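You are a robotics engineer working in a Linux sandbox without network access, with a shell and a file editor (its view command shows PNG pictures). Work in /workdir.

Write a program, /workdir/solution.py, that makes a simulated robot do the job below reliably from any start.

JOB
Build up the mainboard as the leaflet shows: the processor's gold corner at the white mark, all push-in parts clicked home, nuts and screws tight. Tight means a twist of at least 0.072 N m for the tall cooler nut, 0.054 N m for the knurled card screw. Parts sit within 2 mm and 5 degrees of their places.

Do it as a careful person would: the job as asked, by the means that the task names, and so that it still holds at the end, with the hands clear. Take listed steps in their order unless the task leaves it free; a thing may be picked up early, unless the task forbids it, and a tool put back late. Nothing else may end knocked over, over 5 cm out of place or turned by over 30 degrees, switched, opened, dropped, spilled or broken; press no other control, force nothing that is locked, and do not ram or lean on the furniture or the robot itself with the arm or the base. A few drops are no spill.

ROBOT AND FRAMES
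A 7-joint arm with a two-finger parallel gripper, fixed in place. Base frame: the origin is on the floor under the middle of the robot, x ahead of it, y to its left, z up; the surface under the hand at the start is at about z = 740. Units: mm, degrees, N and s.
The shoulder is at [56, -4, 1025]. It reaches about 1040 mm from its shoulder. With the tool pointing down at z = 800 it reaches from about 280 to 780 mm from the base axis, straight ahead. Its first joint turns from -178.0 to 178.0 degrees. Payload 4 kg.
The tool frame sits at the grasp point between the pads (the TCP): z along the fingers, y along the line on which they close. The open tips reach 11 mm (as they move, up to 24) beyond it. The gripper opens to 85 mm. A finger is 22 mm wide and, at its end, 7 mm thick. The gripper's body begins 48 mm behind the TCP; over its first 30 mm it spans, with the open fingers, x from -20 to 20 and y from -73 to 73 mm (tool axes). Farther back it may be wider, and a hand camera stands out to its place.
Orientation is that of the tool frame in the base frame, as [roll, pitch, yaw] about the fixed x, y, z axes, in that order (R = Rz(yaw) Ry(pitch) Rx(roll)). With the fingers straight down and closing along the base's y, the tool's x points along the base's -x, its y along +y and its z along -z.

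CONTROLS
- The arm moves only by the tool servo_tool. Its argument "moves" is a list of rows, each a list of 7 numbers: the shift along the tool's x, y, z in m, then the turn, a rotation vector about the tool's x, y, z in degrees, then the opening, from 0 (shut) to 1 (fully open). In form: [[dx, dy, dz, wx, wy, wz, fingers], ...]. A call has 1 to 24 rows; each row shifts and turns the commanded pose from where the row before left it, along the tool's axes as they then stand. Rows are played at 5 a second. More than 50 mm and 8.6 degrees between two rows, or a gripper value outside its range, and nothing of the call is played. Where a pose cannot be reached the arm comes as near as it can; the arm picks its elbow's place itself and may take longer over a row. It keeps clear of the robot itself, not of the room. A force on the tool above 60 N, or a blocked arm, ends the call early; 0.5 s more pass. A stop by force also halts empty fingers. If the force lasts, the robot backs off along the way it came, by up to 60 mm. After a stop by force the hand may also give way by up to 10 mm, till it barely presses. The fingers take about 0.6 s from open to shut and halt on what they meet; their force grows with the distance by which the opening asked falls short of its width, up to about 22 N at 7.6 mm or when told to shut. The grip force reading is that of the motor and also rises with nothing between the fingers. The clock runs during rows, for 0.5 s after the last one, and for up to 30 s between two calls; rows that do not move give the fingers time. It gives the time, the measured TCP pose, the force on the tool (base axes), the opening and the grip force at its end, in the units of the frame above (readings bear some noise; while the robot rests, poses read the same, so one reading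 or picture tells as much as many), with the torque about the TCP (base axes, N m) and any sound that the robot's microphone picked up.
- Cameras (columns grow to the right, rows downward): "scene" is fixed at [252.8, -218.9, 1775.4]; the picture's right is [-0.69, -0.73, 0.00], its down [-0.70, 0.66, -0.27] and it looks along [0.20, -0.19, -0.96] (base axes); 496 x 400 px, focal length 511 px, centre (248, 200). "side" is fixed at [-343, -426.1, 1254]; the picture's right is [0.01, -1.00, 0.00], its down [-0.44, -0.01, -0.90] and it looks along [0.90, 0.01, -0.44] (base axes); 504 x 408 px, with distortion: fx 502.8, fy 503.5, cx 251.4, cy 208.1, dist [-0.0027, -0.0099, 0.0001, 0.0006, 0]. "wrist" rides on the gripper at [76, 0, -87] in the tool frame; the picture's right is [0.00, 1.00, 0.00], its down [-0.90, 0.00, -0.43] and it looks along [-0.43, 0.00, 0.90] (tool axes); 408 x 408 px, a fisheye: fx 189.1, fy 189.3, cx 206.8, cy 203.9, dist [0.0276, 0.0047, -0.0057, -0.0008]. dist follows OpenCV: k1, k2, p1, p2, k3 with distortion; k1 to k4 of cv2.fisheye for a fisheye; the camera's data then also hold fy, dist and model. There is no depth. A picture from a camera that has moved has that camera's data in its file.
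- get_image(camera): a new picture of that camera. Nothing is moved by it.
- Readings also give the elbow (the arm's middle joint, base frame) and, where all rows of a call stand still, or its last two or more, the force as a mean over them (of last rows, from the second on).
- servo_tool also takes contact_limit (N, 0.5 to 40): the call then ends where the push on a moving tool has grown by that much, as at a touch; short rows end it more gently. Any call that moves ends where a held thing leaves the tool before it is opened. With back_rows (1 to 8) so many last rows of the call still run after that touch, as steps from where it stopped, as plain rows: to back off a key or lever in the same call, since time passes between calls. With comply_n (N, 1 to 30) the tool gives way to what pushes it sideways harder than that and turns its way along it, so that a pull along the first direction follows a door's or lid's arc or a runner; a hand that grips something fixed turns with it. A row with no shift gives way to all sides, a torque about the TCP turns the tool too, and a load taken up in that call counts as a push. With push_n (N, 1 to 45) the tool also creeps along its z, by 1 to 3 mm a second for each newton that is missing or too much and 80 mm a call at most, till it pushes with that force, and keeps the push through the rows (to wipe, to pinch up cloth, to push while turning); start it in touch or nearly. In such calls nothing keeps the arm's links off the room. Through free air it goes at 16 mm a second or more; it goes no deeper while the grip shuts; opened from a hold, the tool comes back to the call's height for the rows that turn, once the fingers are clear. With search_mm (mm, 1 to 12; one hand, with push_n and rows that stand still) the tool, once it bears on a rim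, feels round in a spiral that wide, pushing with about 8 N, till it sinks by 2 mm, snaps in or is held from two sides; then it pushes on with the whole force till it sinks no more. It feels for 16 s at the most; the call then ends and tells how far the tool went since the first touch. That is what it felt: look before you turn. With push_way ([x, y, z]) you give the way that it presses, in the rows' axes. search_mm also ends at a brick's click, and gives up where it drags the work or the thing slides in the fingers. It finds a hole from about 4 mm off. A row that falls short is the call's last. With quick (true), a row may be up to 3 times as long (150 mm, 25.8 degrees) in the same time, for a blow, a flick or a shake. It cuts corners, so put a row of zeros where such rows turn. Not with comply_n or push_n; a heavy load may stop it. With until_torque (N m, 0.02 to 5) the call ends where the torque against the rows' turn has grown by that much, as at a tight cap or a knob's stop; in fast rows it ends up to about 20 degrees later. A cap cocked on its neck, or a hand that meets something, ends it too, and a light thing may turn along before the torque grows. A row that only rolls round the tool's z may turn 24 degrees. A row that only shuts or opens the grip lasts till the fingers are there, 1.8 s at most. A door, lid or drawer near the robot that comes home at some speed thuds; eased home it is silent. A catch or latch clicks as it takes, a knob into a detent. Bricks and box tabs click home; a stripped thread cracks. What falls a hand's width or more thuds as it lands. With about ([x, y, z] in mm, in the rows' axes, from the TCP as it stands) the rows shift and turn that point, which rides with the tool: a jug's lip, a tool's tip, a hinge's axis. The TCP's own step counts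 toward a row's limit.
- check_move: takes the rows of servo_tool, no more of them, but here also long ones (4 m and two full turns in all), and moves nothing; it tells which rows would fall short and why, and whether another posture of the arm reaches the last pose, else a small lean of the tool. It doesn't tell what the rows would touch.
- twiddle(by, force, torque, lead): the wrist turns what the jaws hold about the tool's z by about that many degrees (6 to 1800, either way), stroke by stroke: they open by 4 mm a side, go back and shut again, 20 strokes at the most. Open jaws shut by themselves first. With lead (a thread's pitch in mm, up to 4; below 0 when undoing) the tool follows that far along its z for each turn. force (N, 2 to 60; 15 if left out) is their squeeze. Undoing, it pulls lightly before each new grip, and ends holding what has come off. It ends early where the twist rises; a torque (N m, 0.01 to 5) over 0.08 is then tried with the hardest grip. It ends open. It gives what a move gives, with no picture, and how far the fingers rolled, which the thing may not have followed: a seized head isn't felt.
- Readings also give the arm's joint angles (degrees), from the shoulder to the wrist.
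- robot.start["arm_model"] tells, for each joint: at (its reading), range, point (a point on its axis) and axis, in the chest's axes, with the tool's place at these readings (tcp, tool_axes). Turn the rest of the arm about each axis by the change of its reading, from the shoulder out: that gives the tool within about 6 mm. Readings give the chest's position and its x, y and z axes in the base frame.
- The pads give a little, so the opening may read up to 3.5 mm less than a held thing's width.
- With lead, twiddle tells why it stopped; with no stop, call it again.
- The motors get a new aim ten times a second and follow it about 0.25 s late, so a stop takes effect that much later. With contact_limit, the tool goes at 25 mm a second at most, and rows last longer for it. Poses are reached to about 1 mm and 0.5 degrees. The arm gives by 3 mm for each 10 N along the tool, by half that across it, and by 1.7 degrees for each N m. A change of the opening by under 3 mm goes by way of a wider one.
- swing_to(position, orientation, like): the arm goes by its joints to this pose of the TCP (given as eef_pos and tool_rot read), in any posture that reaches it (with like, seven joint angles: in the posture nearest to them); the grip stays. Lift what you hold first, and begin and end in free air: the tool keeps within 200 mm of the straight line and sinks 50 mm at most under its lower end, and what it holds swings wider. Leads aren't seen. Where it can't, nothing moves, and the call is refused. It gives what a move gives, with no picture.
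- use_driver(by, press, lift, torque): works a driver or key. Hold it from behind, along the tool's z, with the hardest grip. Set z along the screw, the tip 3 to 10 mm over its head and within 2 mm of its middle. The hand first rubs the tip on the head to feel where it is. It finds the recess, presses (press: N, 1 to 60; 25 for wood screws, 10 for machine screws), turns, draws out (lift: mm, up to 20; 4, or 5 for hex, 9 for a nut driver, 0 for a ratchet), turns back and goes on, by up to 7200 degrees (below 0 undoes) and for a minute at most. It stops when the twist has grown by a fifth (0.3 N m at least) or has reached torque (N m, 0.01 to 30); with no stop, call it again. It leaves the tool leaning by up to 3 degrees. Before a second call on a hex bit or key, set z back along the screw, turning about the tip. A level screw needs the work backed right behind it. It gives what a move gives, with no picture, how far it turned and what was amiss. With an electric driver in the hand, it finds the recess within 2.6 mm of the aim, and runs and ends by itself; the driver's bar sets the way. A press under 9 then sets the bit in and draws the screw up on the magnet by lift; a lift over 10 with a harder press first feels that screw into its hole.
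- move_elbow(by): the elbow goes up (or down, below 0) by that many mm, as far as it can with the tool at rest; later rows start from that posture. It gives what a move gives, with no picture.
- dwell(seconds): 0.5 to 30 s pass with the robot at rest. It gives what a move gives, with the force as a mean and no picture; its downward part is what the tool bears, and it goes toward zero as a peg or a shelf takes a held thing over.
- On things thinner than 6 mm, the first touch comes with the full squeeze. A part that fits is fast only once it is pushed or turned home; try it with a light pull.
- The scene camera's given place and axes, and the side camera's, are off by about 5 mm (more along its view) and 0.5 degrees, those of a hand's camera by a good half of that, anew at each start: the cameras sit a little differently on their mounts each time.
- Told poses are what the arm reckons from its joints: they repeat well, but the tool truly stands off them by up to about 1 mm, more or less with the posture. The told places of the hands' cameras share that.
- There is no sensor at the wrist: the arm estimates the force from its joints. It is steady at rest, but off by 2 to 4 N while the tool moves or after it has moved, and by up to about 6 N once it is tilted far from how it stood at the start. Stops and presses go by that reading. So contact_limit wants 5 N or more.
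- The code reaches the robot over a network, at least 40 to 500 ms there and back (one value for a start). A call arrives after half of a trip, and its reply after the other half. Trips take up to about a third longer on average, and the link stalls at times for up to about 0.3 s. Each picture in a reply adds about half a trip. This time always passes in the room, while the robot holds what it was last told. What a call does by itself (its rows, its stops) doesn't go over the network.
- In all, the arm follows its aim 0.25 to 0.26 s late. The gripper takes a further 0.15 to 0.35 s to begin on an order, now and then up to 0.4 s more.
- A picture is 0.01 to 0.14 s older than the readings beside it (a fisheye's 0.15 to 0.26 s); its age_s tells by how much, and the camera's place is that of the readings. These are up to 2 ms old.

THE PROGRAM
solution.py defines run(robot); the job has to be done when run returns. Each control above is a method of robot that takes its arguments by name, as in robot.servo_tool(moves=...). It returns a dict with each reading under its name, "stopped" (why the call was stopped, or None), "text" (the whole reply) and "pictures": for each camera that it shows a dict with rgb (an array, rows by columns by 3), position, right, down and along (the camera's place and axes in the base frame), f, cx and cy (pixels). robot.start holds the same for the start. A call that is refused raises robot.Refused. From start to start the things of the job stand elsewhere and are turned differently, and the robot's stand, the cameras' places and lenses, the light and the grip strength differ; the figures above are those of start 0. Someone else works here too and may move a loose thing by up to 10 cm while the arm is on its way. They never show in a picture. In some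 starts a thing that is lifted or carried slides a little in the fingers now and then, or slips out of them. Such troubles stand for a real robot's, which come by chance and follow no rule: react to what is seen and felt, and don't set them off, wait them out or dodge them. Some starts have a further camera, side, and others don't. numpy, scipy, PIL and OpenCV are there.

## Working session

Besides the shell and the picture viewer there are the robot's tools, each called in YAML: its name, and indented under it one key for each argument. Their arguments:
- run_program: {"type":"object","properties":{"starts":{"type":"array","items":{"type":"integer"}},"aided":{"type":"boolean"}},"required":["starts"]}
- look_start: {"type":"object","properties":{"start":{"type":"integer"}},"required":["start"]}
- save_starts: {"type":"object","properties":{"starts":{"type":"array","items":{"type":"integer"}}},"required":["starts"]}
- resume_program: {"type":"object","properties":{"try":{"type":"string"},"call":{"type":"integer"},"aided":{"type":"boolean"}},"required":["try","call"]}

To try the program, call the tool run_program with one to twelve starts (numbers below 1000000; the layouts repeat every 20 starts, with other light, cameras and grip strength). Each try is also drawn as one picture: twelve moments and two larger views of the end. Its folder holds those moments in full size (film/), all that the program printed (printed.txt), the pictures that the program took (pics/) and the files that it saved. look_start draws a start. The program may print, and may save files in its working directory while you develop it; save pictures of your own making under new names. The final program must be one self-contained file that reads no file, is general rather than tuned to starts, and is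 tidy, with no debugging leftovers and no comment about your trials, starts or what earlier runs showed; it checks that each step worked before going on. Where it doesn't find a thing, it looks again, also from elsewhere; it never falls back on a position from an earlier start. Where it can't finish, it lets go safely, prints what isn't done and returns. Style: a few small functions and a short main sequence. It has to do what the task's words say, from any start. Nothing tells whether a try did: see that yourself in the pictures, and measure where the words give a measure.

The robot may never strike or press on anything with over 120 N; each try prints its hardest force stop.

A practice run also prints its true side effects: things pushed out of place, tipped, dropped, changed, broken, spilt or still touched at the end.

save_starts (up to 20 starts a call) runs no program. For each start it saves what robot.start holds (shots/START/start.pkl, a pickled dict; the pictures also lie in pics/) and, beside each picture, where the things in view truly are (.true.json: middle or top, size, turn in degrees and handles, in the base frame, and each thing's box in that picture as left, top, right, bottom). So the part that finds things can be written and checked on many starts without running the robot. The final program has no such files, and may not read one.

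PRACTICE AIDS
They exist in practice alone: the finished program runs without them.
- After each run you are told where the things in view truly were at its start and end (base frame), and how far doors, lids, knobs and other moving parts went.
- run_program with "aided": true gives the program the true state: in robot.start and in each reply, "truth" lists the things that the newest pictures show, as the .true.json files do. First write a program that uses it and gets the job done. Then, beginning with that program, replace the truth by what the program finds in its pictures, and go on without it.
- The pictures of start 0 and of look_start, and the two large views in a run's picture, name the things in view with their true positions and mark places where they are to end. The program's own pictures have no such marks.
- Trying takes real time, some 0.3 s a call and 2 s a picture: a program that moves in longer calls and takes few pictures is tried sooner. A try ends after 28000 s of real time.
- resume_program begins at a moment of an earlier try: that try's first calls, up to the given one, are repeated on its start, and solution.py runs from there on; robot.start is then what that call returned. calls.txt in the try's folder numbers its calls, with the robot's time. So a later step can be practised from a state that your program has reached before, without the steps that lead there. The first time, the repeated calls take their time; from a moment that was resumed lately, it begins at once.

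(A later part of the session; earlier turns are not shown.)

View /workdir/w/sheet_scene_0.png

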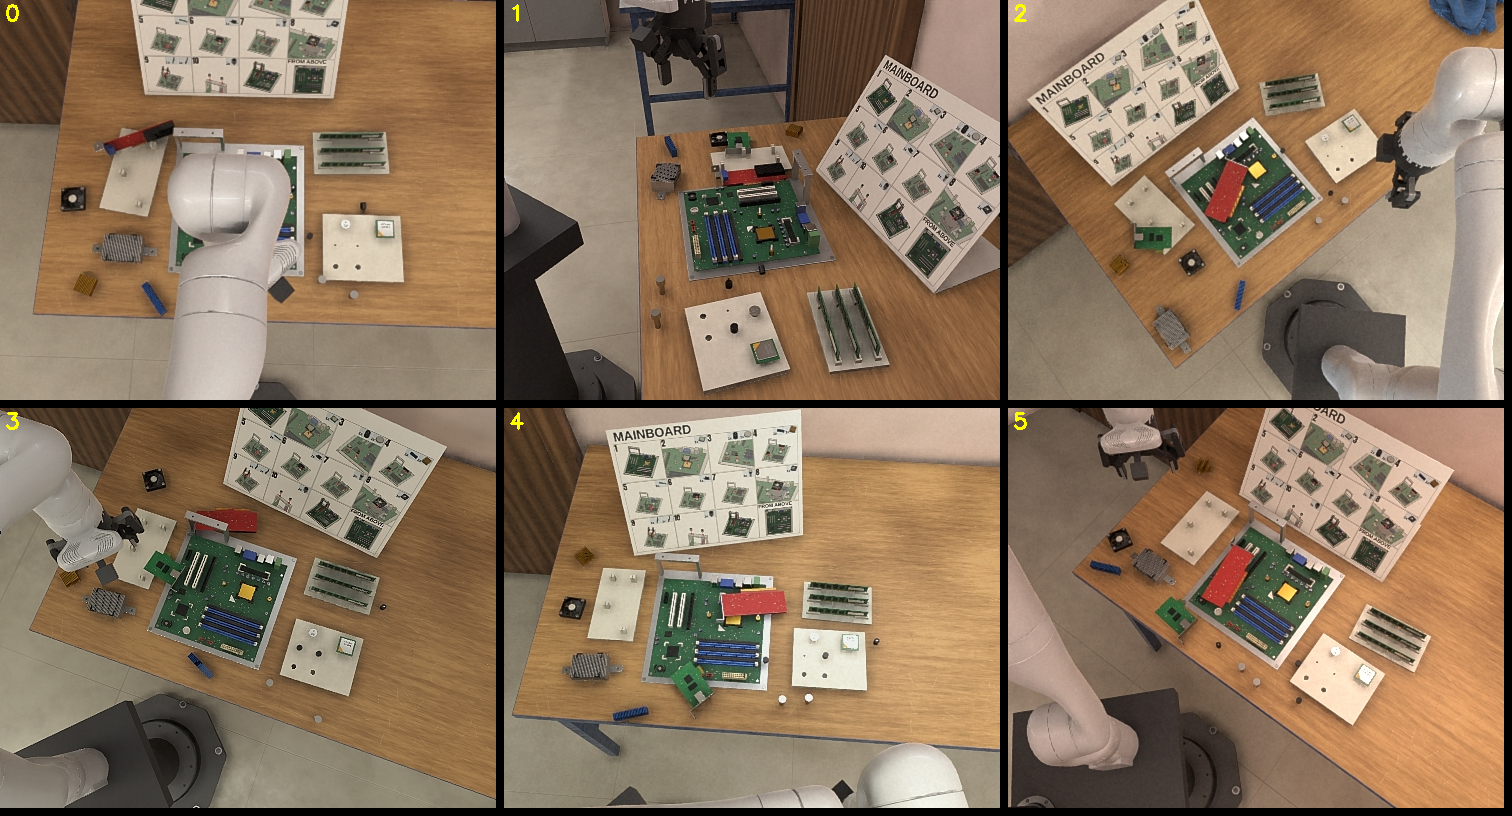

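View /workdir/w/sheet_scene_6.png

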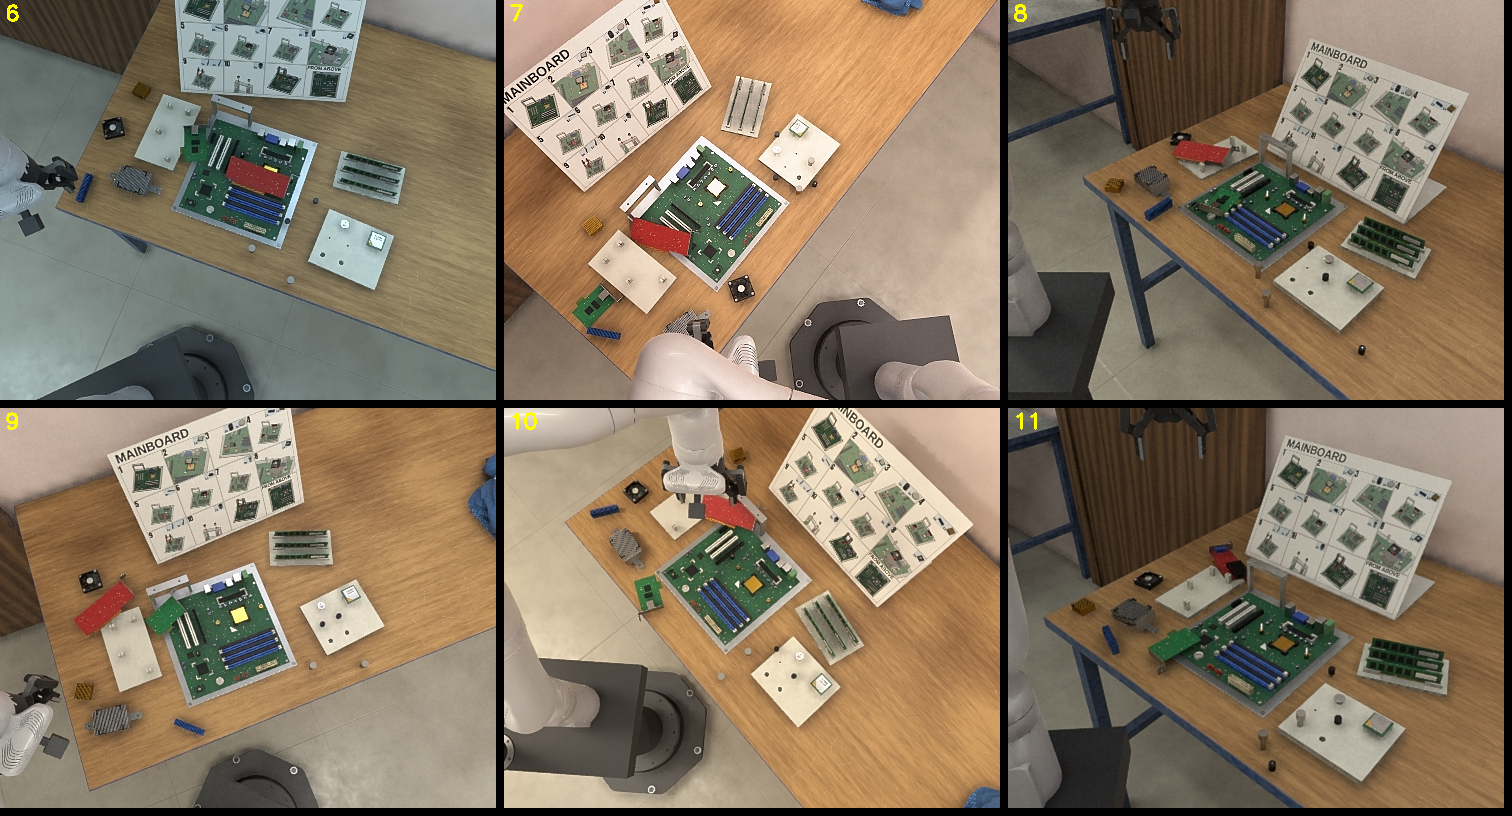

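View /workdir/w/sheet_scene_12.png

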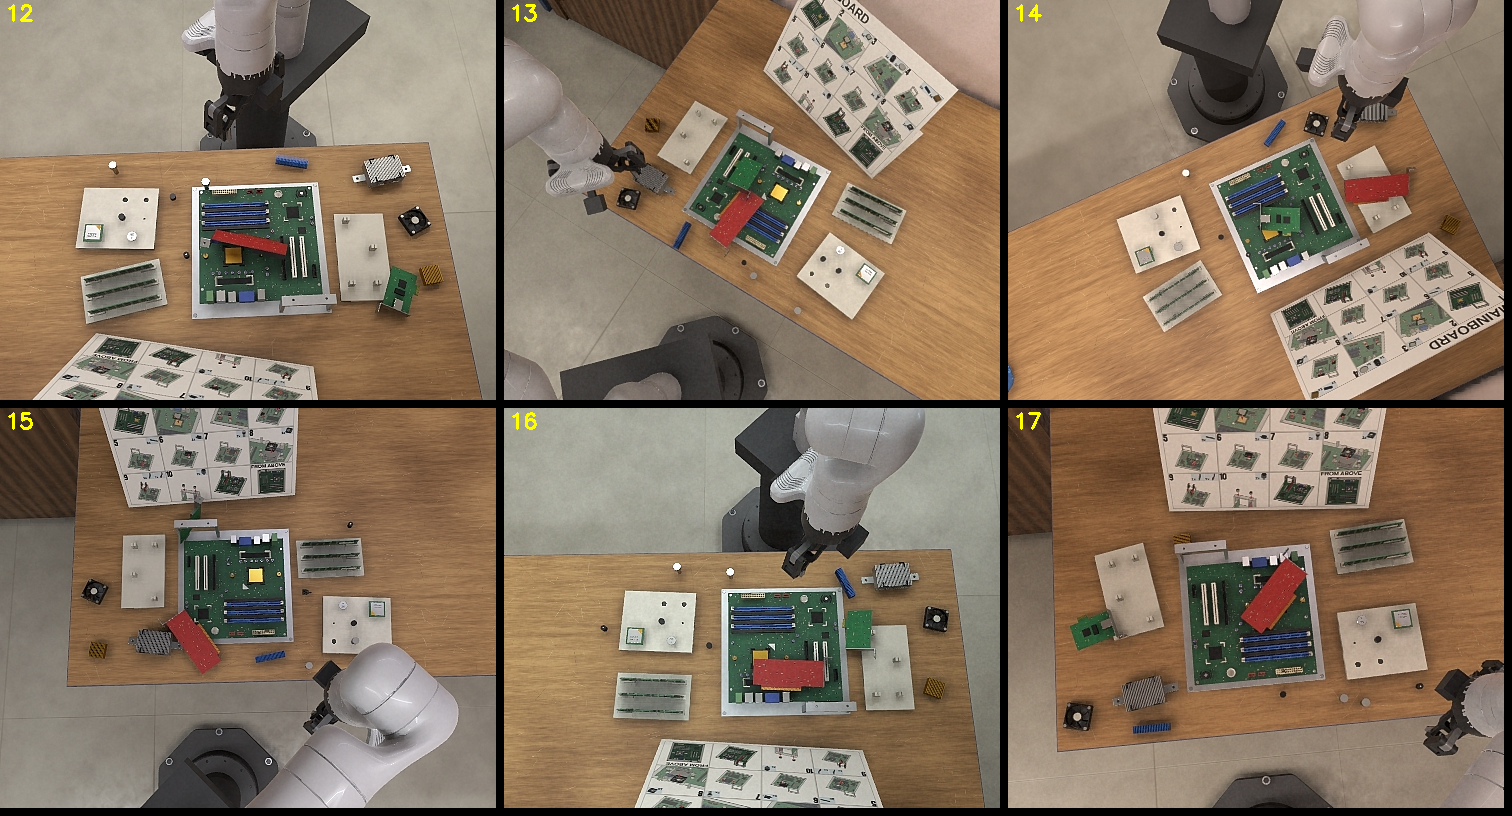

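```bash
cd /workdir; cat > w/truth.py <<'E'
import json, glob
def things(s):
    out=[]
    for f in sorted(glob.glob(f'/workdir/shots/{s}/pics/*.true.json')):
        for t in json.load(open(f))['things']:
            if not any(o['name']==t['name'] and o.get('centre')==t.get('centre') for o in out): out.append(t)
    return out
if __name__=='__main__':
    import collections
    D=collections.defaultdict(list)
    for s in range(20):
        for t in things(s): D[t['name']].append((s,t))
    for n,l in D.items():
        print('==',n,l[0][1]['size'], len(l))
        print('  '+' | '.join(f"{s}:{[int(x) for x in t['centre']]} y{int(t['yaw'])} t{t['tilt']}" for s,t in l))
E
python3 w/truth.py
```

```text
== processor [38.0, 38.0, 5.0] 20
  0:[226, -580, 763] y-135 t0 | 1:[105, -635, 763] y-130 t0 | 2:[74, -598, 763] y-140 t0 | 3:[56, -632, 763] y-133 t0 | 4:[87, -675, 763] y-135 t0 | 5:[120, -544, 763] y-135 t0 | 6:[158, -635, 763] y-139 t0 | 7:[191, -615, 763] y-135 t0 | 8:[120, -615, 763] y-135 t0 | 9:[40, -641, 763] y-130 t0 | 10:[144, -550, 763] y-134 t0 | 11:[120, -544, 763] y-135 t0 | 12:[97, -645, 763] y-138 t0 | 13:[200, -524, 763] y-143 t0 | 14:[90, -642, 763] y-138 t0 | 15:[75, -690, 763] y-138 t0 | 16:[111, -640, 763] y-138 t0 | 17:[194, -620, 763] y-133 t0 | 18:[85, -580, 763] y-135 t0 | 19:[181, -529, 763] y-140 t0
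== processor heat sink [132.0, 55.0, 34.0] 20
  0:[560, -167, 757] y-136 t0 | 1:[373, -192, 757] y28 t0 | 2:[464, -41, 757] y133 t0 | 3:[384, -180, 757] y-130 t0 | 4:[417, -208, 757] y-129 t0 | 5:[456, -110, 757] y-135 t0 | 6:[528, -183, 757] y-133 t0 | 7:[507, -161, 757] y-151 t0 | 8:[444, -169, 757] y-135 t0 | 9:[433, -142, 757] y36 t0 | 10:[453, -56, 757] y-140 t0 | 11:[453, -112, 757] y-129 t0 | 12:[451, -126, 757] y55 t0 | 13:[562, -74, 757] y-135 t0 | 14:[465, -131, 757] y20 t0 | 15:[400, -274, 757] y-142 t1 | 16:[425, -144, 757] y-132 t0 | 17:[492, -181, 757] y-126 t0 | 18:[374, -155, 757] y-53 t0 | 19:[428, -109, 757] y-92 t1
== coin cell [20.0, 20.0, 3.0] 20
  0:[288, -528, 763] y-135 t0 | 1:[162, -578, 763] y-130 t0 | 2:[140, -551, 763] y-140 t0 | 3:[115, -578, 763] y-133 t0 | 4:[148, -623, 763] y-135 t0 | 5:[182, -493, 763] y-135 t0 | 6:[223, -588, 763] y-139 t0 | 7:[252, -564, 763] y-135 t0 | 8:[182, -564, 763] y-135 t0 | 9:[96, -584, 763] y-130 t0 | 10:[205, -498, 763] y-134 t0 | 11:[182, -493, 763] y-135 t0 | 12:[161, -597, 763] y-138 t0 | 13:[268, -481, 763] y-143 t0 | 14:[154, -593, 763] y-138 t0 | 15:[139, -642, 763] y-138 t0 | 16:[175, -592, 763] y-138 t0 | 17:[253, -566, 763] y-133 t0 | 18:[146, -528, 763] y-135 t0 | 19:[247, -483, 763] y-140 t0
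== beeper [12.0, 12.0, 15.0] 20
  0:[417, -505, 758] y-15 t0 | 1:[259, -530, 748] y-51 t71 | 2:[-3, -557, 760] y-74 t0 | 3:[100, -757, 747] y-114 t0 | 4:[52, -726, 747] y52 t0 | 5:[241, -240, 747] y-81 t0 | 6:[481, -446, 758] y-69 t0 | 7:[170, -470, 747] y-138 t0 | 8:[-15, -598, 747] y-17 t0 | 9:[320, -358, 758] y57 t0 | 10:[444, -322, 758] y122 t0 | 11:[61, -366, 747] y-145 t0 | 12:[267, -547, 747] y66 t0 | 13:[299, -251, 747] y-151 t0 | 14:[313, -553, 758] y-57 t0 | 15:[260, -812, 747] y-23 t0 | 16:[44, -677, 747] y-41 t0 | 17:[85, -537, 747] y-28 t0 | 18:[322, -578, 750] y45 t0 | 19:[256, -231, 747] y110 t0
== tall cooler nut [16.0, 16.0, 38.0] 40
  0:[242, -411, 759] y-170 t0 | 0:[179, -435, 759] y159 t0 | 1:[117, -409, 759] y-126 t0 | 1:[58, -452, 759] y-106 t0 | 2:[142, -333, 759] y134 t0 | 2:[81, -389, 759] y175 t0 | 3:[57, -439, 759] y-38 t0 | 3:[-58, -499, 759] y-8 t0 | 4:[54, -514, 759] y-57 t0 | 4:[88, -471, 759] y-107 t0 | 5:[177, -284, 759] y157 t0 | 5:[139, -310, 759] y-48 t0 | 6:[260, -368, 759] y7 t0 | 6:[160, -416, 759] y-73 t0 | 7:[214, -454, 759] y-51 t0 | 7:[175, -521, 763] y-135 t0 | 8:[83, -438, 759] y56 t0 | 8:[153, -423, 759] y148 t0 | 9:[62, -437, 759] y-173 t0 | 9:[-47, -489, 759] y22 t0 | 10:[206, -377, 759] y-30 t0 | 10:[145, -321, 759] y71 t0 | 11:[136, -419, 763] y-135 t0 | 11:[102, -355, 759] y163 t0 | 12:[192, -412, 762] y-178 t0 | 12:[18, -517, 759] y73 t0 | 13:[260, -265, 759] y94 t0 | 13:[159, -343, 759] y5 t0 | 14:[111, -428, 759] y-79 t0 | 14:[79, -547, 763] y-138 t0 | 15:[103, -480, 759] y79 t0 | 15:[64, -596, 763] y-138 t0 | 16:[160, -395, 759] y-117 t0 | 16:[66, -469, 759] y144 t0 | 17:[151, -441, 759] y-19 t0 | 17:[188, -420, 759] y-178 t0 | 18:[110, -368, 759] y63 t0 | 18:[-24, -466, 759] y-34 t0 | 19:[261, -273, 759] y-38 t0 | 19:[173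, -434, 763] y-140 t0
== small cooler fan [50.0, 50.0, 15.0] 20
  0:[716, -157, 747] y141 t0 | 1:[587, -184, 747] y-135 t0 | 2:[439, -201, 747] y-50 t0 | 3:[632, -401, 747] y80 t0 | 4:[572, -256, 747] y129 t0 | 5:[544, -37, 747] y-73 t0 | 6:[685, -185, 747] y80 t0 | 7:[373, -238, 747] y15 t0 | 8:[645, -212, 747] y-97 t0 | 9:[648, -418, 747] y-135 t0 | 10:[612, -55, 747] y49 t0 | 11:[597, -129, 747] y-126 t0 | 12:[568, -170, 747] y-108 t0 | 13:[528, -6, 747] y153 t0 | 14:[355, -205, 747] y-177 t0 | 15:[597, -259, 747] y110 t0 | 16:[560, -148, 747] y121 t0 | 17:[564, -64, 747] y32 t0 | 18:[468, -80, 747] y-113 t0 | 19:[569, -88, 747] y158 t0
== square chipset heat sink [35.0, 35.0, 17.0] 20
  0:[558, -65, 748] y-154 t0 | 1:[730, -325, 748] y-175 t0 | 2:[614, -177, 748] y142 t0 | 3:[485, -121, 748] y97 t0 | 4:[674, -353, 748] y-88 t0 | 5:[731, -264, 748] y-92 t0 | 6:[753, -287, 748] y-144 t0 | 7:[710, -422, 748] y-145 t0 | 8:[435, -79, 748] y-9 t0 | 9:[526, -172, 748] y18 t0 | 10:[740, -313, 748] y-66 t0 | 11:[501, 2, 748] y-132 t0 | 12:[660, -244, 748] y-127 t0 | 13:[714, -102, 748] y74 t0 | 14:[734, -320, 748] y-96 t0 | 15:[487, -168, 748] y36 t0 | 16:[653, -271, 748] y-157 t0 | 17:[638, -460, 748] y136 t0 | 18:[698, -296, 748] y-33 t0 | 19:[881, -265, 748] y-61 t0
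== long regulator heat sink [70.0, 14.0, 22.0] 20
  0:[443, -147, 751] y-8 t0 | 1:[485, -107, 751] y56 t0 | 2:[314, -136, 751] y84 t0 | 3:[159, -316, 751] y-161 t0 | 4:[278, -215, 751] y62 t0 | 5:[472, 0, 751] y66 t0 | 6:[564, -69, 751] y-41 t0 | 7:[687, -172, 751] y-16 t0 | 8:[345, -200, 751] y-40 t0 | 9:[267, -198, 751] y-178 t0 | 10:[549, 16, 751] y110 t0 | 11:[381, -74, 751] y24 t0 | 12:[287, -240, 751] y-148 t0 | 13:[401, -119, 751] y-40 t0 | 14:[270, -262, 751] y75 t0 | 15:[181, -436, 751] y-125 t0 | 16:[359, -227, 751] y-21 t0 | 17:[437, -140, 751] y45 t0 | 18:[275, -186, 751] y161 t0 | 19:[623, 10, 751] y-172 t0
== long memory card [133.0, 4.0, 30.0] 60
  0:[367, -633, 763] y-133 t0 | 0:[390, -655, 763] y-133 t0 | 0:[414, -677, 763] y-133 t0 | 1:[208, -691, 763] y-138 t0 | 1:[230, -715, 763] y-138 t0 | 1:[251, -739, 763] y-138 t0 | 2:[225, -639, 763] y-164 t0 | 2:[234, -669, 763] y-164 t0 | 2:[243, -700, 763] y-164 t0 | 3:[165, -672, 763] y-134 t0 | 3:[188, -694, 763] y-134 t0 | 3:[211, -716, 763] y-134 t0 | 4:[157, -707, 763] y-137 t0 | 4:[179, -730, 763] y-137 t0 | 4:[201, -754, 763] y-137 t0 | 5:[173, -604, 763] y-129 t0 | 5:[198, -624, 763] y-129 t0 | 5:[223, -644, 763] y-129 t0 | 6:[280, -680, 763] y-131 t0 | 6:[304, -701, 763] y-131 t0 | 6:[328, -723, 763] y-131 t0 | 7:[284, -688, 763] y-110 t0 | 7:[314, -699, 763] y-110 t0 | 7:[344, -710, 763] y-110 t0 | 8:[202, -670, 763] y-124 t0 | 8:[229, -688, 763] y-124 t0 | 8:[255, -706, 763] y-124 t0 | 9:[187, -686, 763] y-155 t0 | 9:[200, -715, 763] y-155 t0 | 9:[214, -744, 763] y-155 t0 | 10:[266, -542, 763] y-146 t0 | 10:[284, -569, 763] y-146 t0 | 10:[301, -595, 763] y-146 t0 | 11:[237, -620, 763] y-113 t0 | 11:[267, -633, 763] y-113 t0 | 11:[296, -645, 763] y-113 t0 | 12:[200, -665, 763] y-124 t0 | 12:[226, -683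, 763] y-124 t0 | 12:[253, -701, 763] y-124 t0 | 13:[319, -561, 763] y-132 t0 | 13:[342, -583, 763] y-132 t0 | 13:[366, -604, 763] y-132 t0 | 14:[178, -678, 763] y-127 t0 | 14:[203, -697, 763] y-127 t0 | 14:[229, -717, 763] y-127 t0 | 15:[217, -691, 763] y-134 t0 | 15:[240, -714, 763] y-134 t0 | 15:[263, -736, 763] y-134 t0 | 16:[209, -679, 763] y-138 t0 | 16:[231, -703, 763] y-138 t0 | 16:[252, -727, 763] y-138 t0 | 17:[309, -685, 763] y-131 t0 | 17:[333, -707, 763] y-131 t0 | 17:[357, -728, 763] y-131 t0 | 18:[140, -631, 763] y-143 t0 | 18:[159, -656, 763] y-143 t0 | 18:[179, -682, 763] y-143 t0 | 19:[378, -572, 763] y-140 t0 | 19:[399, -596, 763] y-140 t0 | 19:[419, -621, 763] y-140 t0
== graphics card [18.0, 167.0, 74.0] 20
  0:[708, -334, 785] y-22 t0 | 1:[491, -342, 758] y-153 t92 | 2:[370, -392, 770] y48 t91 | 3:[454, -507, 751] y-40 t80 | 4:[303, -568, 761] y-135 t92 | 5:[403, -290, 767] y142 t90 | 6:[403, -461, 771] y129 t52 | 7:[538, -374, 763] y53 t58 | 8:[553, -287, 761] y130 t78 | 9:[577, -378, 747] y67 t90 | 10:[560, -314, 770] y152 t52 | 11:[666, -316, 753] y137 t93 | 12:[346, -456, 778] y120 t39 | 13:[402, -253, 763] y75 t90 | 14:[546, -295, 760] y-64 t64 | 15:[345, -340, 753] y169 t90 | 16:[413, -462, 766] y-67 t86 | 17:[419, -500, 776] y83 t92 | 18:[553, -138, 756] y157 t90 | 19:[725, -334, 747] y41 t90
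== knurled card screw [13.0, 13.0, 22.0] 40
  0:[321, -460, 751] y-151 t0 | 0:[287, -586, 746] y45 t90 | 1:[196, -499, 751] y49 t180 | 1:[114, -570, 757] y-130 t0 | 2:[245, -506, 754] y-115 t0 | 2:[115, -409, 751] y-78 t0 | 3:[98, -535, 757] y-133 t0 | 3:[68, -568, 757] y-133 t0 | 4:[180, -506, 754] y125 t0 | 4:[101, -611, 757] y-135 t0 | 5:[170, -407, 751] y102 t0 | 5:[89, -393, 751] y23 t0 | 6:[286, -472, 754] y82 t0 | 6:[303, -555, 751] y41 t0 | 7:[264, -494, 751] y-171 t0 | 7:[247, -605, 757] y100 t4 | 8:[226, -532, 751] y-177 t0 | 8:[134, -552, 757] y-135 t0 | 9:[77, -542, 757] y-130 t0 | 9:[48, -577, 757] y-130 t0 | 10:[218, -444, 757] y-5 t5 | 10:[158, -487, 757] y-134 t0 | 11:[258, -494, 751] y-71 t0 | 11:[134, -481, 757] y-135 t0 | 12:[157, -477, 751] y-180 t0 | 12:[114, -582, 757] y-138 t0 | 13:[259, -436, 757] y-143 t0 | 13:[223, -463, 757] y-143 t0 | 14:[239, -538, 751] y-49 t0 | 14:[108, -579, 757] y-138 t0 | 15:[223, -611, 746] y-51 t90 | 15:[92, -628, 757] y-138 t0 | 16:[241, -542, 751] y132 t0 | 16:[129, -578, 757] y-138 t0 | 17:[283, -353, 751] y-39 t0 | 17:[206, -556, 757] y-133 t0 | 18:[175, -436, 754] y-113 t0 | 18:[99, -516, 757] y-135 t0 | 19:[259, -319, 751] y90 t0 | 19:[200, -467, 757] y-140 t0
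== network card [18.0, 107.0, 74.0] 20
  0:[373, -281, 761] y-68 t86 | 1:[585, -247, 761] y56 t89 | 2:[550, -250, 756] y-55 t89 | 3:[399, -339, 758] y-147 t90 | 4:[232, -350, 760] y-54 t98 | 5:[320, -158, 750] y-52 t91 | 6:[566, -356, 758] y-135 t89 | 7:[704, -241, 749] y-139 t90 | 8:[356, -338, 765] y135 t89 | 9:[427, -419, 756] y39 t94 | 10:[329, -127, 749] y-158 t90 | 11:[344, -195, 752] y110 t89 | 12:[637, -320, 754] y-137 t83 | 13:[504, -301, 770] y-36 t89 | 14:[345, -455, 776] y39 t85 | 15:[547, -541, 775] y-166 t15 | 16:[459, -296, 756] y-155 t65 | 17:[654, -217, 753] y-119 t90 | 18:[539, -377, 755] y66 t83 | 19:[467, -368, 787] y167 t2
```

```bash
cd /workdir; cat > w/cam.py <<'E'
import numpy as np, cv2
def axes(p): return np.array([p['right'],p['down'],p['along']],float)
def project(p,X):
    c=(np.asarray(X,float)-np.asarray(p['position']))@axes(p).T
    fx=p['f']; fy=p.get('fy',fx); m=p.get('model')
    if m=='fisheye':
        r=np.hypot(c[...,0],c[...,1])+1e-9; t=np.arctan2(r,c[...,2]); k=p['dist']; t2=t*t
        d=t*(1+t2*(k[0]+t2*(k[1]+t2*(k[2]+t2*k[3]))))/r
        x,y=c[...,0]*d,c[...,1]*d
    else:
        x,y=c[...,0]/c[...,2],c[...,1]/c[...,2]
        if m=='radial':
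            k=p['dist']; r2=x*x+y*y; g=1+r2*(k[0]+r2*(k[1]+r2*k[4]))
            x,y=x*g+2*k[2]*x*y+k[3]*(r2+2*x*x), y*g+k[2]*(r2+2*y*y)+2*k[3]*x*y
    return np.stack([fx*x+p['cx'],fy*y+p['cy']],-1)
def ray(p,uv):
    uv=np.asarray(uv,float); x=(uv[...,0]-p['cx'])/p['f']; y=(uv[...,1]-p['cy'])/p.get('fy',p['f'])
    if p.get('model')=='fisheye':
        k=p['dist']; d=np.hypot(x,y)+1e-12; t=d.copy()
        for _ in range(8):
            t2=t*t; t=d/(1+t2*(k[0]+t2*(k[1]+t2*(k[2]+t2*k[3]))))
        c=np.stack([np.sin(t)*x/d,np.sin(t)*y/d,np.cos(t)],-1)
    else:
        c=np.stack([x,y,np.ones_like(x)],-1)
    v=c@axes(p); return v/np.linalg.norm(v,axis=-1,keepdims=True)
def onz(p,uv,z):
    v=ray(p,uv); o=np.asarray(p['position']); return o+v*((z-o[2])/v[...,2])[...,None]
def tri(obs):
    A=np.zeros((3,3)); b=np.zeros(3)
    for p,uv in obs:
        v=ray(p,uv); M=np.eye(3)-np.outer(v,v); A+=M; b+=M@np.asarray(p['position'])
    return np.linalg.solve(A,b)
def rect(p,o,ex,ey,w,h,s):
    u,v=np.meshgrid((np.arange(int(w*s))+.5)/s-w/2,h/2-(np.arange(int(h*s))+.5)/s)
    X=np.asarray(o)+u[...,None]*np.asarray(ex)+v[...,None]*np.asarray(ey)
    uv=project(p,X).astype(np.float32)
    return cv2.remap(p['rgb'],uv[...,0],uv[...,1],cv2.INTER_CUBIC)
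def save(n,rgb): cv2.imwrite(n,np.ascontiguousarray(rgb[...,::-1]))
E
cd w; python3 -c "
from cam import *
import pickle
d=pickle.load(open('../shots/0/start.pkl','rb'))['pictures']
sc,sd=d['scene'],d['side']
a=tri([(sc,(145,94)),(sd,(251,186))]);b=tri([(sc,(334,98)),(sd,(408,244))]);print(a,b)
im=[]
for s in [4,9,2,7]:
    r=pickle.load(open(f'../shots/{s}/start.pkl','rb'))['pictures']['scene']['rgb']
save('t.png',cv2.resize(sd['rgb'][50:290,230:490],None,fx=4,fy=4,interpolation=cv2.INTER_CUBIC))
"
```

```text
[ 796.30878758 -414.54075216  753.71562471] [ 502.66154737 -715.66713971  760.2631649 ]
```

View /workdir/w/t.png

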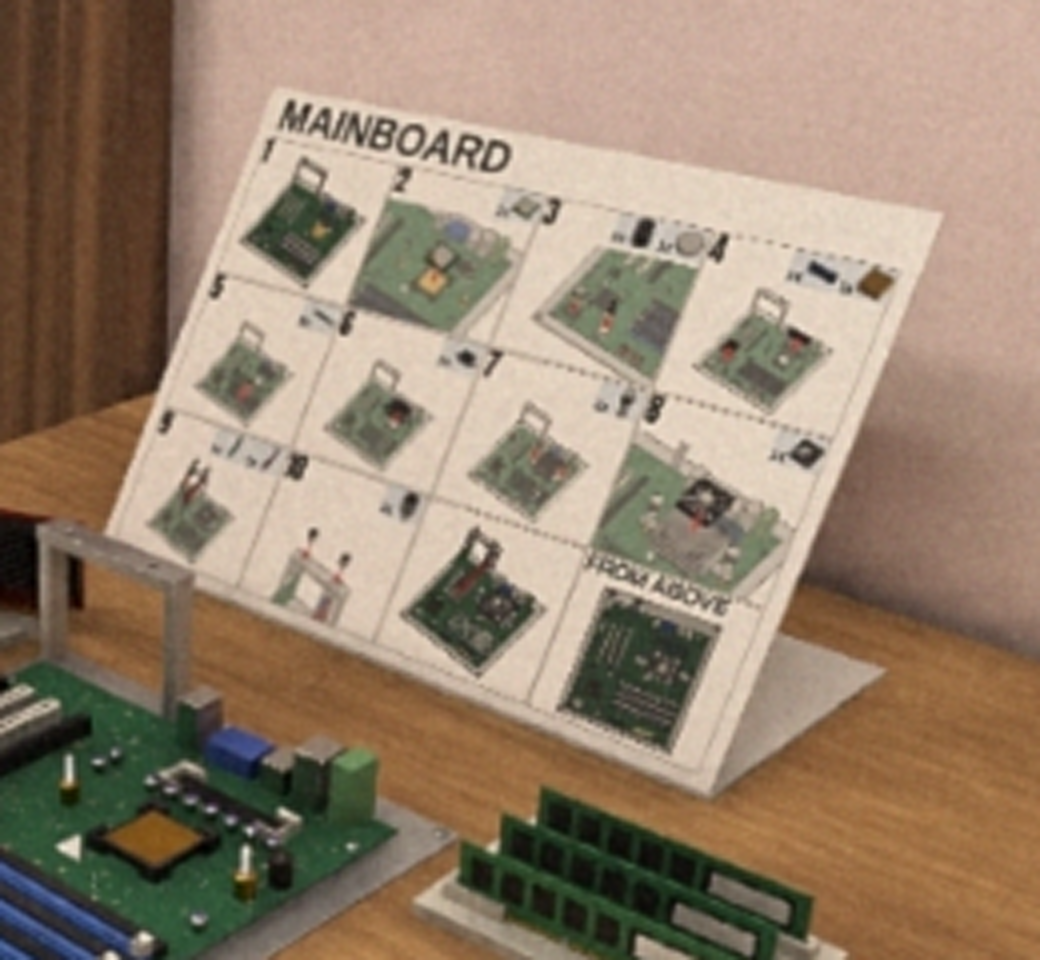

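```bash
cd /workdir/w; python3 -c "
from cam import *
import pickle
from scipy.optimize import least_squares
d=pickle.load(open('../shots/0/start.pkl','rb'))['pictures']
sc,sd=d['scene'],d['side']
def cs(x):
    o=np.array([x[0],x[1],741]);ex=np.array([np.cos(x[2]),np.sin(x[2]),0]);n=np.array([-np.sin(x[2]),np.cos(x[2]),0]);ey=n*np.sin(x[3])+np.array([0,0,np.cos(x[3])])
    return o,ex,ey,np.array([o,o+ex*x[4],o+ex*x[4]+ey*x[5],o+ey*x[5]])
def f(x):
    c=cs(x)[3]
    return np.r_[(project(sd,c[1:])-[[407.5,248.8],[465.5,103.3],[299.2,72.5]]).ravel(),(project(sc,c[:2])-[[145,94],[334,98]]).ravel()]
r=least_squares(f,[796,-414,-2.35,.5,420,297]);print(r.x,np.degrees(r.x[2:4]),r.fun,cs(r.x))
"
cat > /workdir/w/mv.py <<'E'
import numpy as np, pickle, time
from scipy.spatial.transform import Rotation as Rot
def pose(r): return np.array(r['eef_pos'],float), Rot.from_euler('xyz',r['tool_rot'],degrees=True).as_matrix()
def down(yaw):
    c,s=np.cos(np.radians(yaw)),np.sin(np.radians(yaw))
    return np.array([[-c,-s,0],[-s,c,0],[0,0,-1.]])
def rows(p0,R0,p1,R1,g,step=45,turn=8):
    w=Rot.from_matrix(R0.T@R1).as_rotvec(degrees=True)
    n=max(1,int(np.ceil(max(np.linalg.norm(p1-p0)/step,np.linalg.norm(w)/turn))))
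    out=[];R=R0
    for i in range(n):
        out.append([*(R.T@(p1-p0)/n/1000),*(w/n),g]); R=R@Rot.from_rotvec(w/n,degrees=True).as_matrix()
    return [[float(v) for v in r] for r in out]
E
cat /workdir/w/mv.py > /workdir/solution.py; cat >> /workdir/solution.py <<'E'
def run(robot):
    st={'r':robot.start}; shots=[]
    def go(p,R,g=1):
        rs=rows(*pose(st['r']),np.array(p,float),R,g)
        for i in range(0,len(rs),24):
            t=time.time(); st['r']=robot.servo_tool(moves=rs[i:i+24]); print(time.time()-t)
        print(np.round(p,1),st['r']['text'], list(st['r'].get('pictures',{})))
    def snap(cam='wrist'):
        r=robot.get_image(camera=cam); shots.append((r['pictures'][cam],pose(st['r']))); return r
    o=np.array([806,-415,741.]); a=np.radians(-134.5); ex=np.array([np.cos(a),np.sin(a),0]); n=np.array([-np.sin(a),np.cos(a),0])
    lean=np.radians(30); ey=n*np.sin(lean)+np.array([0,0,np.cos(lean)]); ez=np.cross(ex,ey)
    go([400,-350,1036],down(-44.5))
    print(snap()['text'])
    snap('scene')
    pickle.dump(shots,open('shots.pkl','wb'))
E
```

```text
[ 8.04336555e+02 -4.23465722e+02 -2.34848087e+00  4.95720558e-01
  4.18518544e+02  3.02457414e+02] [-134.55804218   28.40269577] [ 0.4357895   1.8686265   0.3217357   0.29463741 -0.23973342 -0.30011999
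  0.20733341 -0.01328785 -1.64856713 -0.49781186] (array([ 804.33655526, -423.46572177,  741.        ]), array([-0.70163145, -0.71254004,  0.        ]), array([ 0.33893078, -0.33374194,  0.87962619]), array([[ 804.33655526, -423.46572177,  741.        ],
       [ 510.69078388, -721.67694312,  741.        ],
       [ 613.20291233, -822.6196672 , 1007.04946351],
       [ 906.84868372, -524.40844585, 1007.04946351]]))
```

run_program:
  starts: [0]
  aided: true

```text
start 0: the program ran to its end; ended at 2 s after 3 calls; force stops 0; side effects: none; picture: runs/003_start0/film.png
truly, at the start (base frame, mm): processor middle [226.0, -580.0, 763.0], turned -135.0 degrees; processor heat sink middle [560.0, -167.0, 757.0], turned -136.0 degrees; coin cell middle [288.0, -528.0, 763.0], turned -135.0 degrees; beeper middle [417.0, -505.0, 758.0], turned -15.0 degrees; tall cooler nut middle [242.0, -411.0, 759.0], turned -170.0 degrees; tall cooler nut middle [179.0, -435.0, 759.0], turned 159.0 degrees; small cooler fan middle [716.0, -157.0, 747.0], turned 141.0 degrees; square chipset heat sink middle [558.0, -65.0, 748.0], turned -154.0 degrees; long regulator heat sink middle [443.0, -147.0, 751.0], turned -8.0 degrees; long memory card middle [367.0, -633.0, 763.0], turned -133.0 degrees; long memory card middle [390.0, -655.0, 763.0], turned -133.0 degrees; long memory card middle [414.0, -677.0, 763.0], turned -133.0 degrees; graphics card middle [708.0, -334.0, 785.0], turned -22.0 degrees; knurled card screw middle [321.0, -460.0, 751.0], turned -151.0 degrees; network card middle [373.0, -281.0, 761.0], turned -68.0 degrees; knurled card screw middle [287.0, -586.0, 746.0], turned 45.0 degrees
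truly, at the end (base frame, mm): processor middle [226.0, -580.0, 763.0], turned -135.0 degrees; processor heat sink middle [560.0, -167.0, 757.0], turned -136.0 degrees; coin cell middle [288.0, -528.0, 763.0], turned -135.0 degrees; beeper middle [417.0, -505.0, 758.0], turned -15.0 degrees; tall cooler nut middle [242.0, -411.0, 759.0], turned -170.0 degrees; tall cooler nut middle [179.0, -435.0, 759.0], turned 159.0 degrees; small cooler fan middle [716.0, -157.0, 747.0], turned 141.0 degrees; square chipset heat sink middle [558.0, -65.0, 748.0], turned -154.0 degrees; long regulator heat sink middle [443.0, -147.0, 751.0], turned -8.0 degrees; long memory card middle [367.0, -633.0, 763.0], turned -133.0 degrees; long memory card middle [390.0, -655.0, 763.0], turned -133.0 degrees; long memory card middle [414.0, -677.0, 763.0], turned -133.0 degrees; graphics card middle [708.0, -334.0, 785.0], turned -22.0 degrees; knurled card screw middle [321.0, -460.0, 751.0], turned -151.0 degrees; network card middle [373.0, -281.0, 761.0], turned -68.0 degrees; knurled card screw middle [287.0, -586.0, 746.0], turned 45.0 degrees
1.0262210369110107
[ 400 -350 1036] clock: 1.8
eef_pos: [399.9, -350.2, 1035.8]
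tool_rot: [-179.8, -0.3, 135.3]
ft_force: [0.2, -1.9, 0.0]
torque: [0.08, 0.0, 0.12]
grip_width: 85.1
gripper_force: 0.0
joint angles: [-38.0, 25.4, 12.7, 75.8, -5.3, 79.6, -174.3]
elbow: [200.1, -115.9, 1403.9]
joints allow a turn about the tool's z of: [0.0, -360.0]
chest position: [-0.0, -0.0, 1024.7]
chest axes: [[1.0, 0.0, 0.0], [0.0, 1.0, 0.0], [0.0, 0.0, 1.0]] []
taken
```

```bash
cd /workdir; ls -R runs/003_start0; cat runs/003_start0/calls.txt; cat runs/003_start0/pics/*true* | head -c 1500
```

```text
runs/003_start0:
calls.txt
film
film.png
pics
printed.txt
shots.pkl
solution.py

runs/003_start0/film:
00_0s.png
01_0s.png
02_0s.png
03_2s.png
04_2s.png
05_2s.png
06_2s.png
07_2s.png
08_2s.png
09_2s.png
10_2s.png
11_2s.png

runs/003_start0/pics:
000_scene.json
000_scene.png
000_side.json
000_side.png
000_wrist.json
000_wrist.png
002_wrist.json
002_wrist.png
003_scene.json
003_scene.png
1 1.8 s servo_tool
2 1.8 s get_image
3 1.9 s get_imagecat: 'runs/003_start0/pics/*true*': No such file or directory
```

View /workdir/runs/003_start0/film.png

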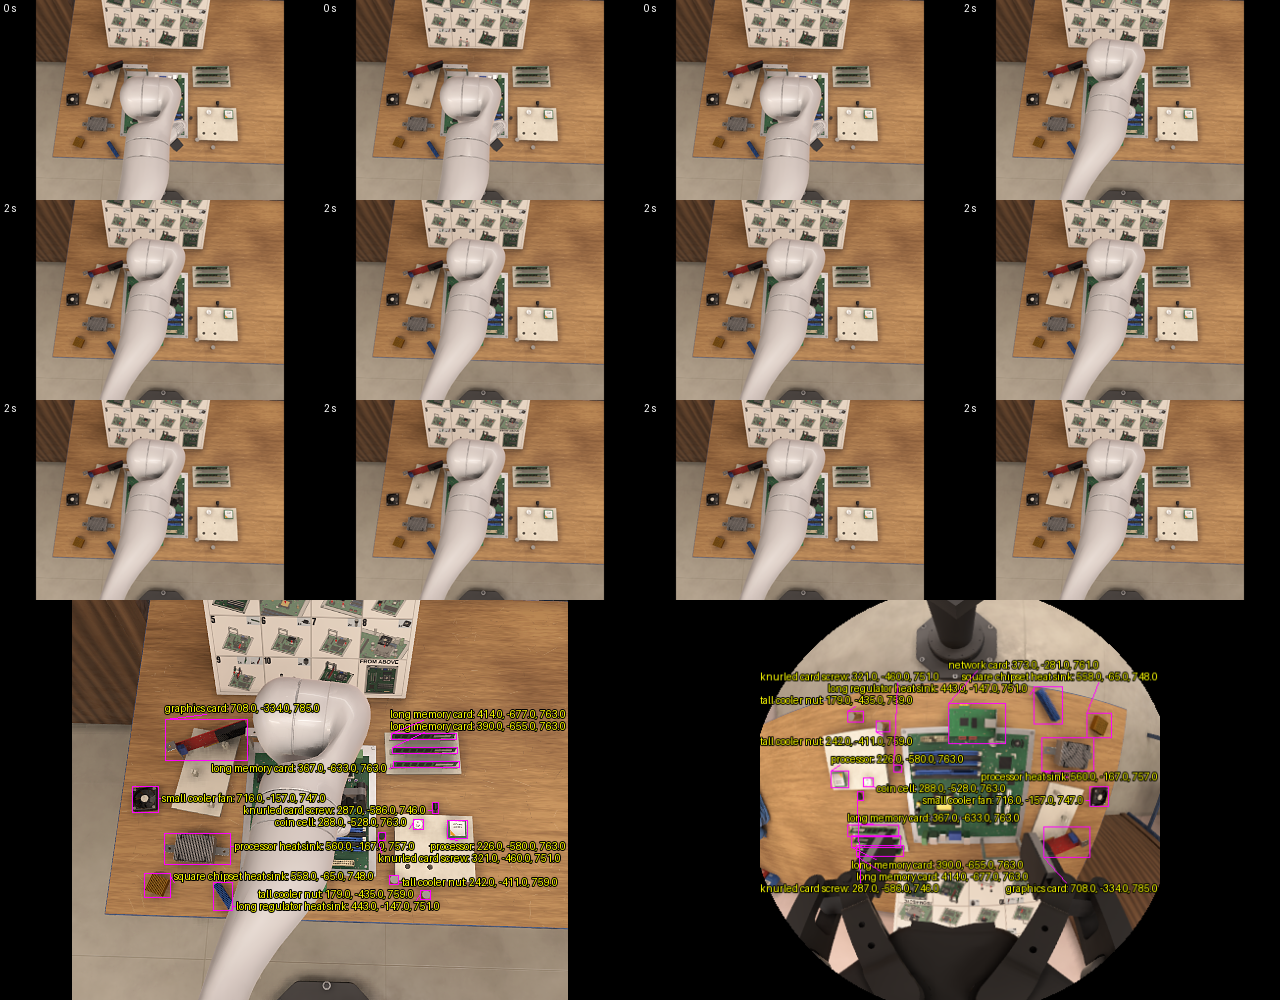

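```bash
cd /workdir; cat /workdir/w/mv.py > /workdir/solution.py; cat >> /workdir/solution.py <<'E'
def run(robot):
    st={'r':robot.start}; shots=[]
    def go(p,R,g=0):
        rs=rows(*pose(st['r']),np.array(p,float),R,g)
        for i in range(0,len(rs),24):
            st['r']=robot.servo_tool(moves=rs[i:i+24])
        print(np.round(p,1),st['r']['eef_pos'],st['r']['stopped'])
    def snap(cam='wrist'):
        robot.dwell(seconds=0.5)
        r=robot.get_image(camera=cam); shots.append((r['pictures'][cam],pose(st['r']))); return r
    o=np.array([804,-423,741.]); a=np.radians(-134.5); ex=np.array([np.cos(a),np.sin(a),0]); n=np.array([-np.sin(a),np.cos(a),0])
    lean=np.radians(28.4); ey=n*np.sin(lean)+np.array([0,0,np.cos(lean)]); ez=np.cross(ex,ey)
    go([400,-350,1036],down(45)); go([450,-400,1000],down(135))
    th=np.radians(12); z=-ez*np.cos(th)-ey*np.sin(th); x=ey*np.cos(th)-ez*np.sin(th); R=np.array([x,np.cross(z,x),z]).T
    for s,us in [(255,[55,160,260,365]),(180,[365,260,160,55])]:
        for u in us:
            cam=o+ex*u+ey*s+ez*105
            go(cam-R@np.array([76,0,-87]),R); snap()
    th=np.radians(-12); z=-ez*np.cos(th)-ey*np.sin(th); x=ey*np.cos(th)-ez*np.sin(th); R=np.array([x,np.cross(z,x),z]).T
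    cam=o+ex*55+ey*200+ez*135;go(cam-R@np.array([76,0,-87]),R)
    for s,u in [(150,55),(150,160),(120,260),(120,365)]:
        cam=o+ex*u+ey*s+ez*130
        go(cam-R@np.array([76,0,-87]),R); snap()
    go([450,-400,1000],down(135),1)
    c=np.array([470,-400,0.])
    for v in [70,-20,-110]:
        for u in [-90,0,90]:
            go(c+n*(v-50)+ex*u+[0,0,850],down(135),1); snap()
    pickle.dump(shots,open('shots.pkl','wb'))
E
```

```text
(no output)
```

run_program:
  starts: [0]

```text
start 0: the program ran to its end; ended at 69 s after 67 calls; force stops 0; side effects: none; picture: runs/004_start0/film.png
truly, at the start (base frame, mm): processor middle [226.0, -580.0, 763.0], turned -135.0 degrees; processor heat sink middle [560.0, -167.0, 757.0], turned -136.0 degrees; coin cell middle [288.0, -528.0, 763.0], turned -135.0 degrees; beeper middle [417.0, -505.0, 758.0], turned -15.0 degrees; tall cooler nut middle [242.0, -411.0, 759.0], turned -170.0 degrees; tall cooler nut middle [179.0, -435.0, 759.0], turned 159.0 degrees; small cooler fan middle [716.0, -157.0, 747.0], turned 141.0 degrees; square chipset heat sink middle [558.0, -65.0, 748.0], turned -154.0 degrees; long regulator heat sink middle [443.0, -147.0, 751.0], turned -8.0 degrees; long memory card middle [367.0, -633.0, 763.0], turned -133.0 degrees; long memory card middle [390.0, -655.0, 763.0], turned -133.0 degrees; long memory card middle [414.0, -677.0, 763.0], turned -133.0 degrees; graphics card middle [708.0, -334.0, 785.0], turned -22.0 degrees; knurled card screw middle [321.0, -460.0, 751.0], turned -151.0 degrees; network card middle [373.0, -281.0, 761.0], turned -68.0 degrees; knurled card screw middle [287.0, -586.0, 746.0], turned 45.0 degrees
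truly, at the end (base frame, mm): processor middle [226.0, -580.0, 763.0], turned -135.0 degrees; processor heat sink middle [560.0, -167.0, 757.0], turned -136.0 degrees; coin cell middle [288.0, -528.0, 763.0], turned -135.0 degrees; beeper middle [417.0, -505.0, 758.0], turned -15.0 degrees; tall cooler nut middle [242.0, -411.0, 759.0], turned -170.0 degrees; tall cooler nut middle [179.0, -435.0, 759.0], turned 159.0 degrees; small cooler fan middle [716.0, -157.0, 747.0], turned 141.0 degrees; square chipset heat sink middle [558.0, -65.0, 748.0], turned -154.0 degrees; long regulator heat sink middle [443.0, -147.0, 751.0], turned -8.0 degrees; long memory card middle [367.0, -633.0, 763.0], turned -133.0 degrees; long memory card middle [390.0, -655.0, 763.0], turned -133.0 degrees; long memory card middle [414.0, -677.0, 763.0], turned -133.0 degrees; graphics card middle [708.0, -334.0, 785.0], turned -22.0 degrees; knurled card screw middle [321.0, -460.0, 751.0], turned -151.0 degrees; network card middle [373.0, -281.0, 761.0], turned -68.0 degrees; knurled card screw middle [287.0, -586.0, 746.0], turned 45.0 degrees
[ 400 -350 1036] [400.5, -349.8, 1035.4] None
[ 450 -400 1000] [449.2, -400.1, 1001.2] None
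[ 798.2 -494.4  901. ] [799.6, -494.1, 903.9] None
[ 724.6 -569.3  901. ] [725.2, -568.2, 900.1] None
[ 654.5 -640.6  901. ] [654.5, -641.9, 901.4] None
[ 580.9 -715.5  901. ] [580.7, -715.9, 900.9] None
[ 555.5 -690.5  835. ] [555.3, -691.4, 834.3] None
[ 629.1 -615.6  835. ] [629.5, -614.8, 834.8] None
[ 699.2 -544.3  835. ] [698.5, -545.2, 835.2] None
[ 772.8 -469.4  835. ] [773.4, -469.4, 834.9] None
[ 792.8 -489.1  883.7] [792.9, -488.6, 884.4] None
[ 779.  -475.5  837.3] [779.3, -476.0, 836.9] None
[ 705.4 -550.4  837.3] [705.5, -549.2, 838.4] None
[ 625.1 -611.8  810.9] [625.1, -611.6, 810.5] None
[ 551.5 -686.6  810.9] [550.7, -687.3, 811.4] None
[ 450 -400 1000] [450.1, -399.4, 999.2] None
[ 547.3 -349.8  850. ] [546.5, -350.2, 851.0] None
[ 484.3 -414.   850. ] [484.2, -413.5, 849.6] None
[ 421.2 -478.2  850. ] [421.1, -477.7, 850.1] None
[ 483.2 -286.7  850. ] [483.6, -287.6, 849.6] None
[ 420.1 -350.9  850. ] [419.6, -350.8, 849.6] None
[ 357.  -415.1  850. ] [357.4, -415.4, 850.6] None
[ 419.  -223.7  850. ] [419.6, -223.2, 849.9] None
[ 355.9 -287.9  850. ] [356.4, -288.2, 849.2] None
[ 292.8 -352.   850. ] [292.1, -351.8, 849.8] None
```

```bash
cd /workdir/w; cat > leaf.py <<'E'
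from cam import *
import pickle
S=pickle.load(open('../runs/004_start0/shots.pkl','rb'))
o=np.array([804,-423,741.]); a=np.radians(-134.5); ex=np.array([np.cos(a),np.sin(a),0]); n=np.array([-np.sin(a),np.cos(a),0])
lean=np.radians(28.4); ey=n*np.sin(lean)+np.array([0,0,np.cos(lean)])
ims=[]
for i,(u,s) in enumerate([(55,222),(160,222),(260,222),(365,222),(365,135),(260,135),(160,135),(55,135),(55,50),(160,50),(260,50),(365,50)]):
    ims.append(rect(S[i][0],o+ex*u+ey*s,ex,ey,120,100,6))
I=[ims[k] for k in [0,1,2,3,7,6,5,4,8,9,10,11]]
for r in range(3):
    save(f'leaf{r}.png',np.vstack([np.hstack(I[4*r:4*r+2]),np.hstack(I[4*r+2:4*r+4])]))
E
python3 leaf.py
```

```text
(no output)
```

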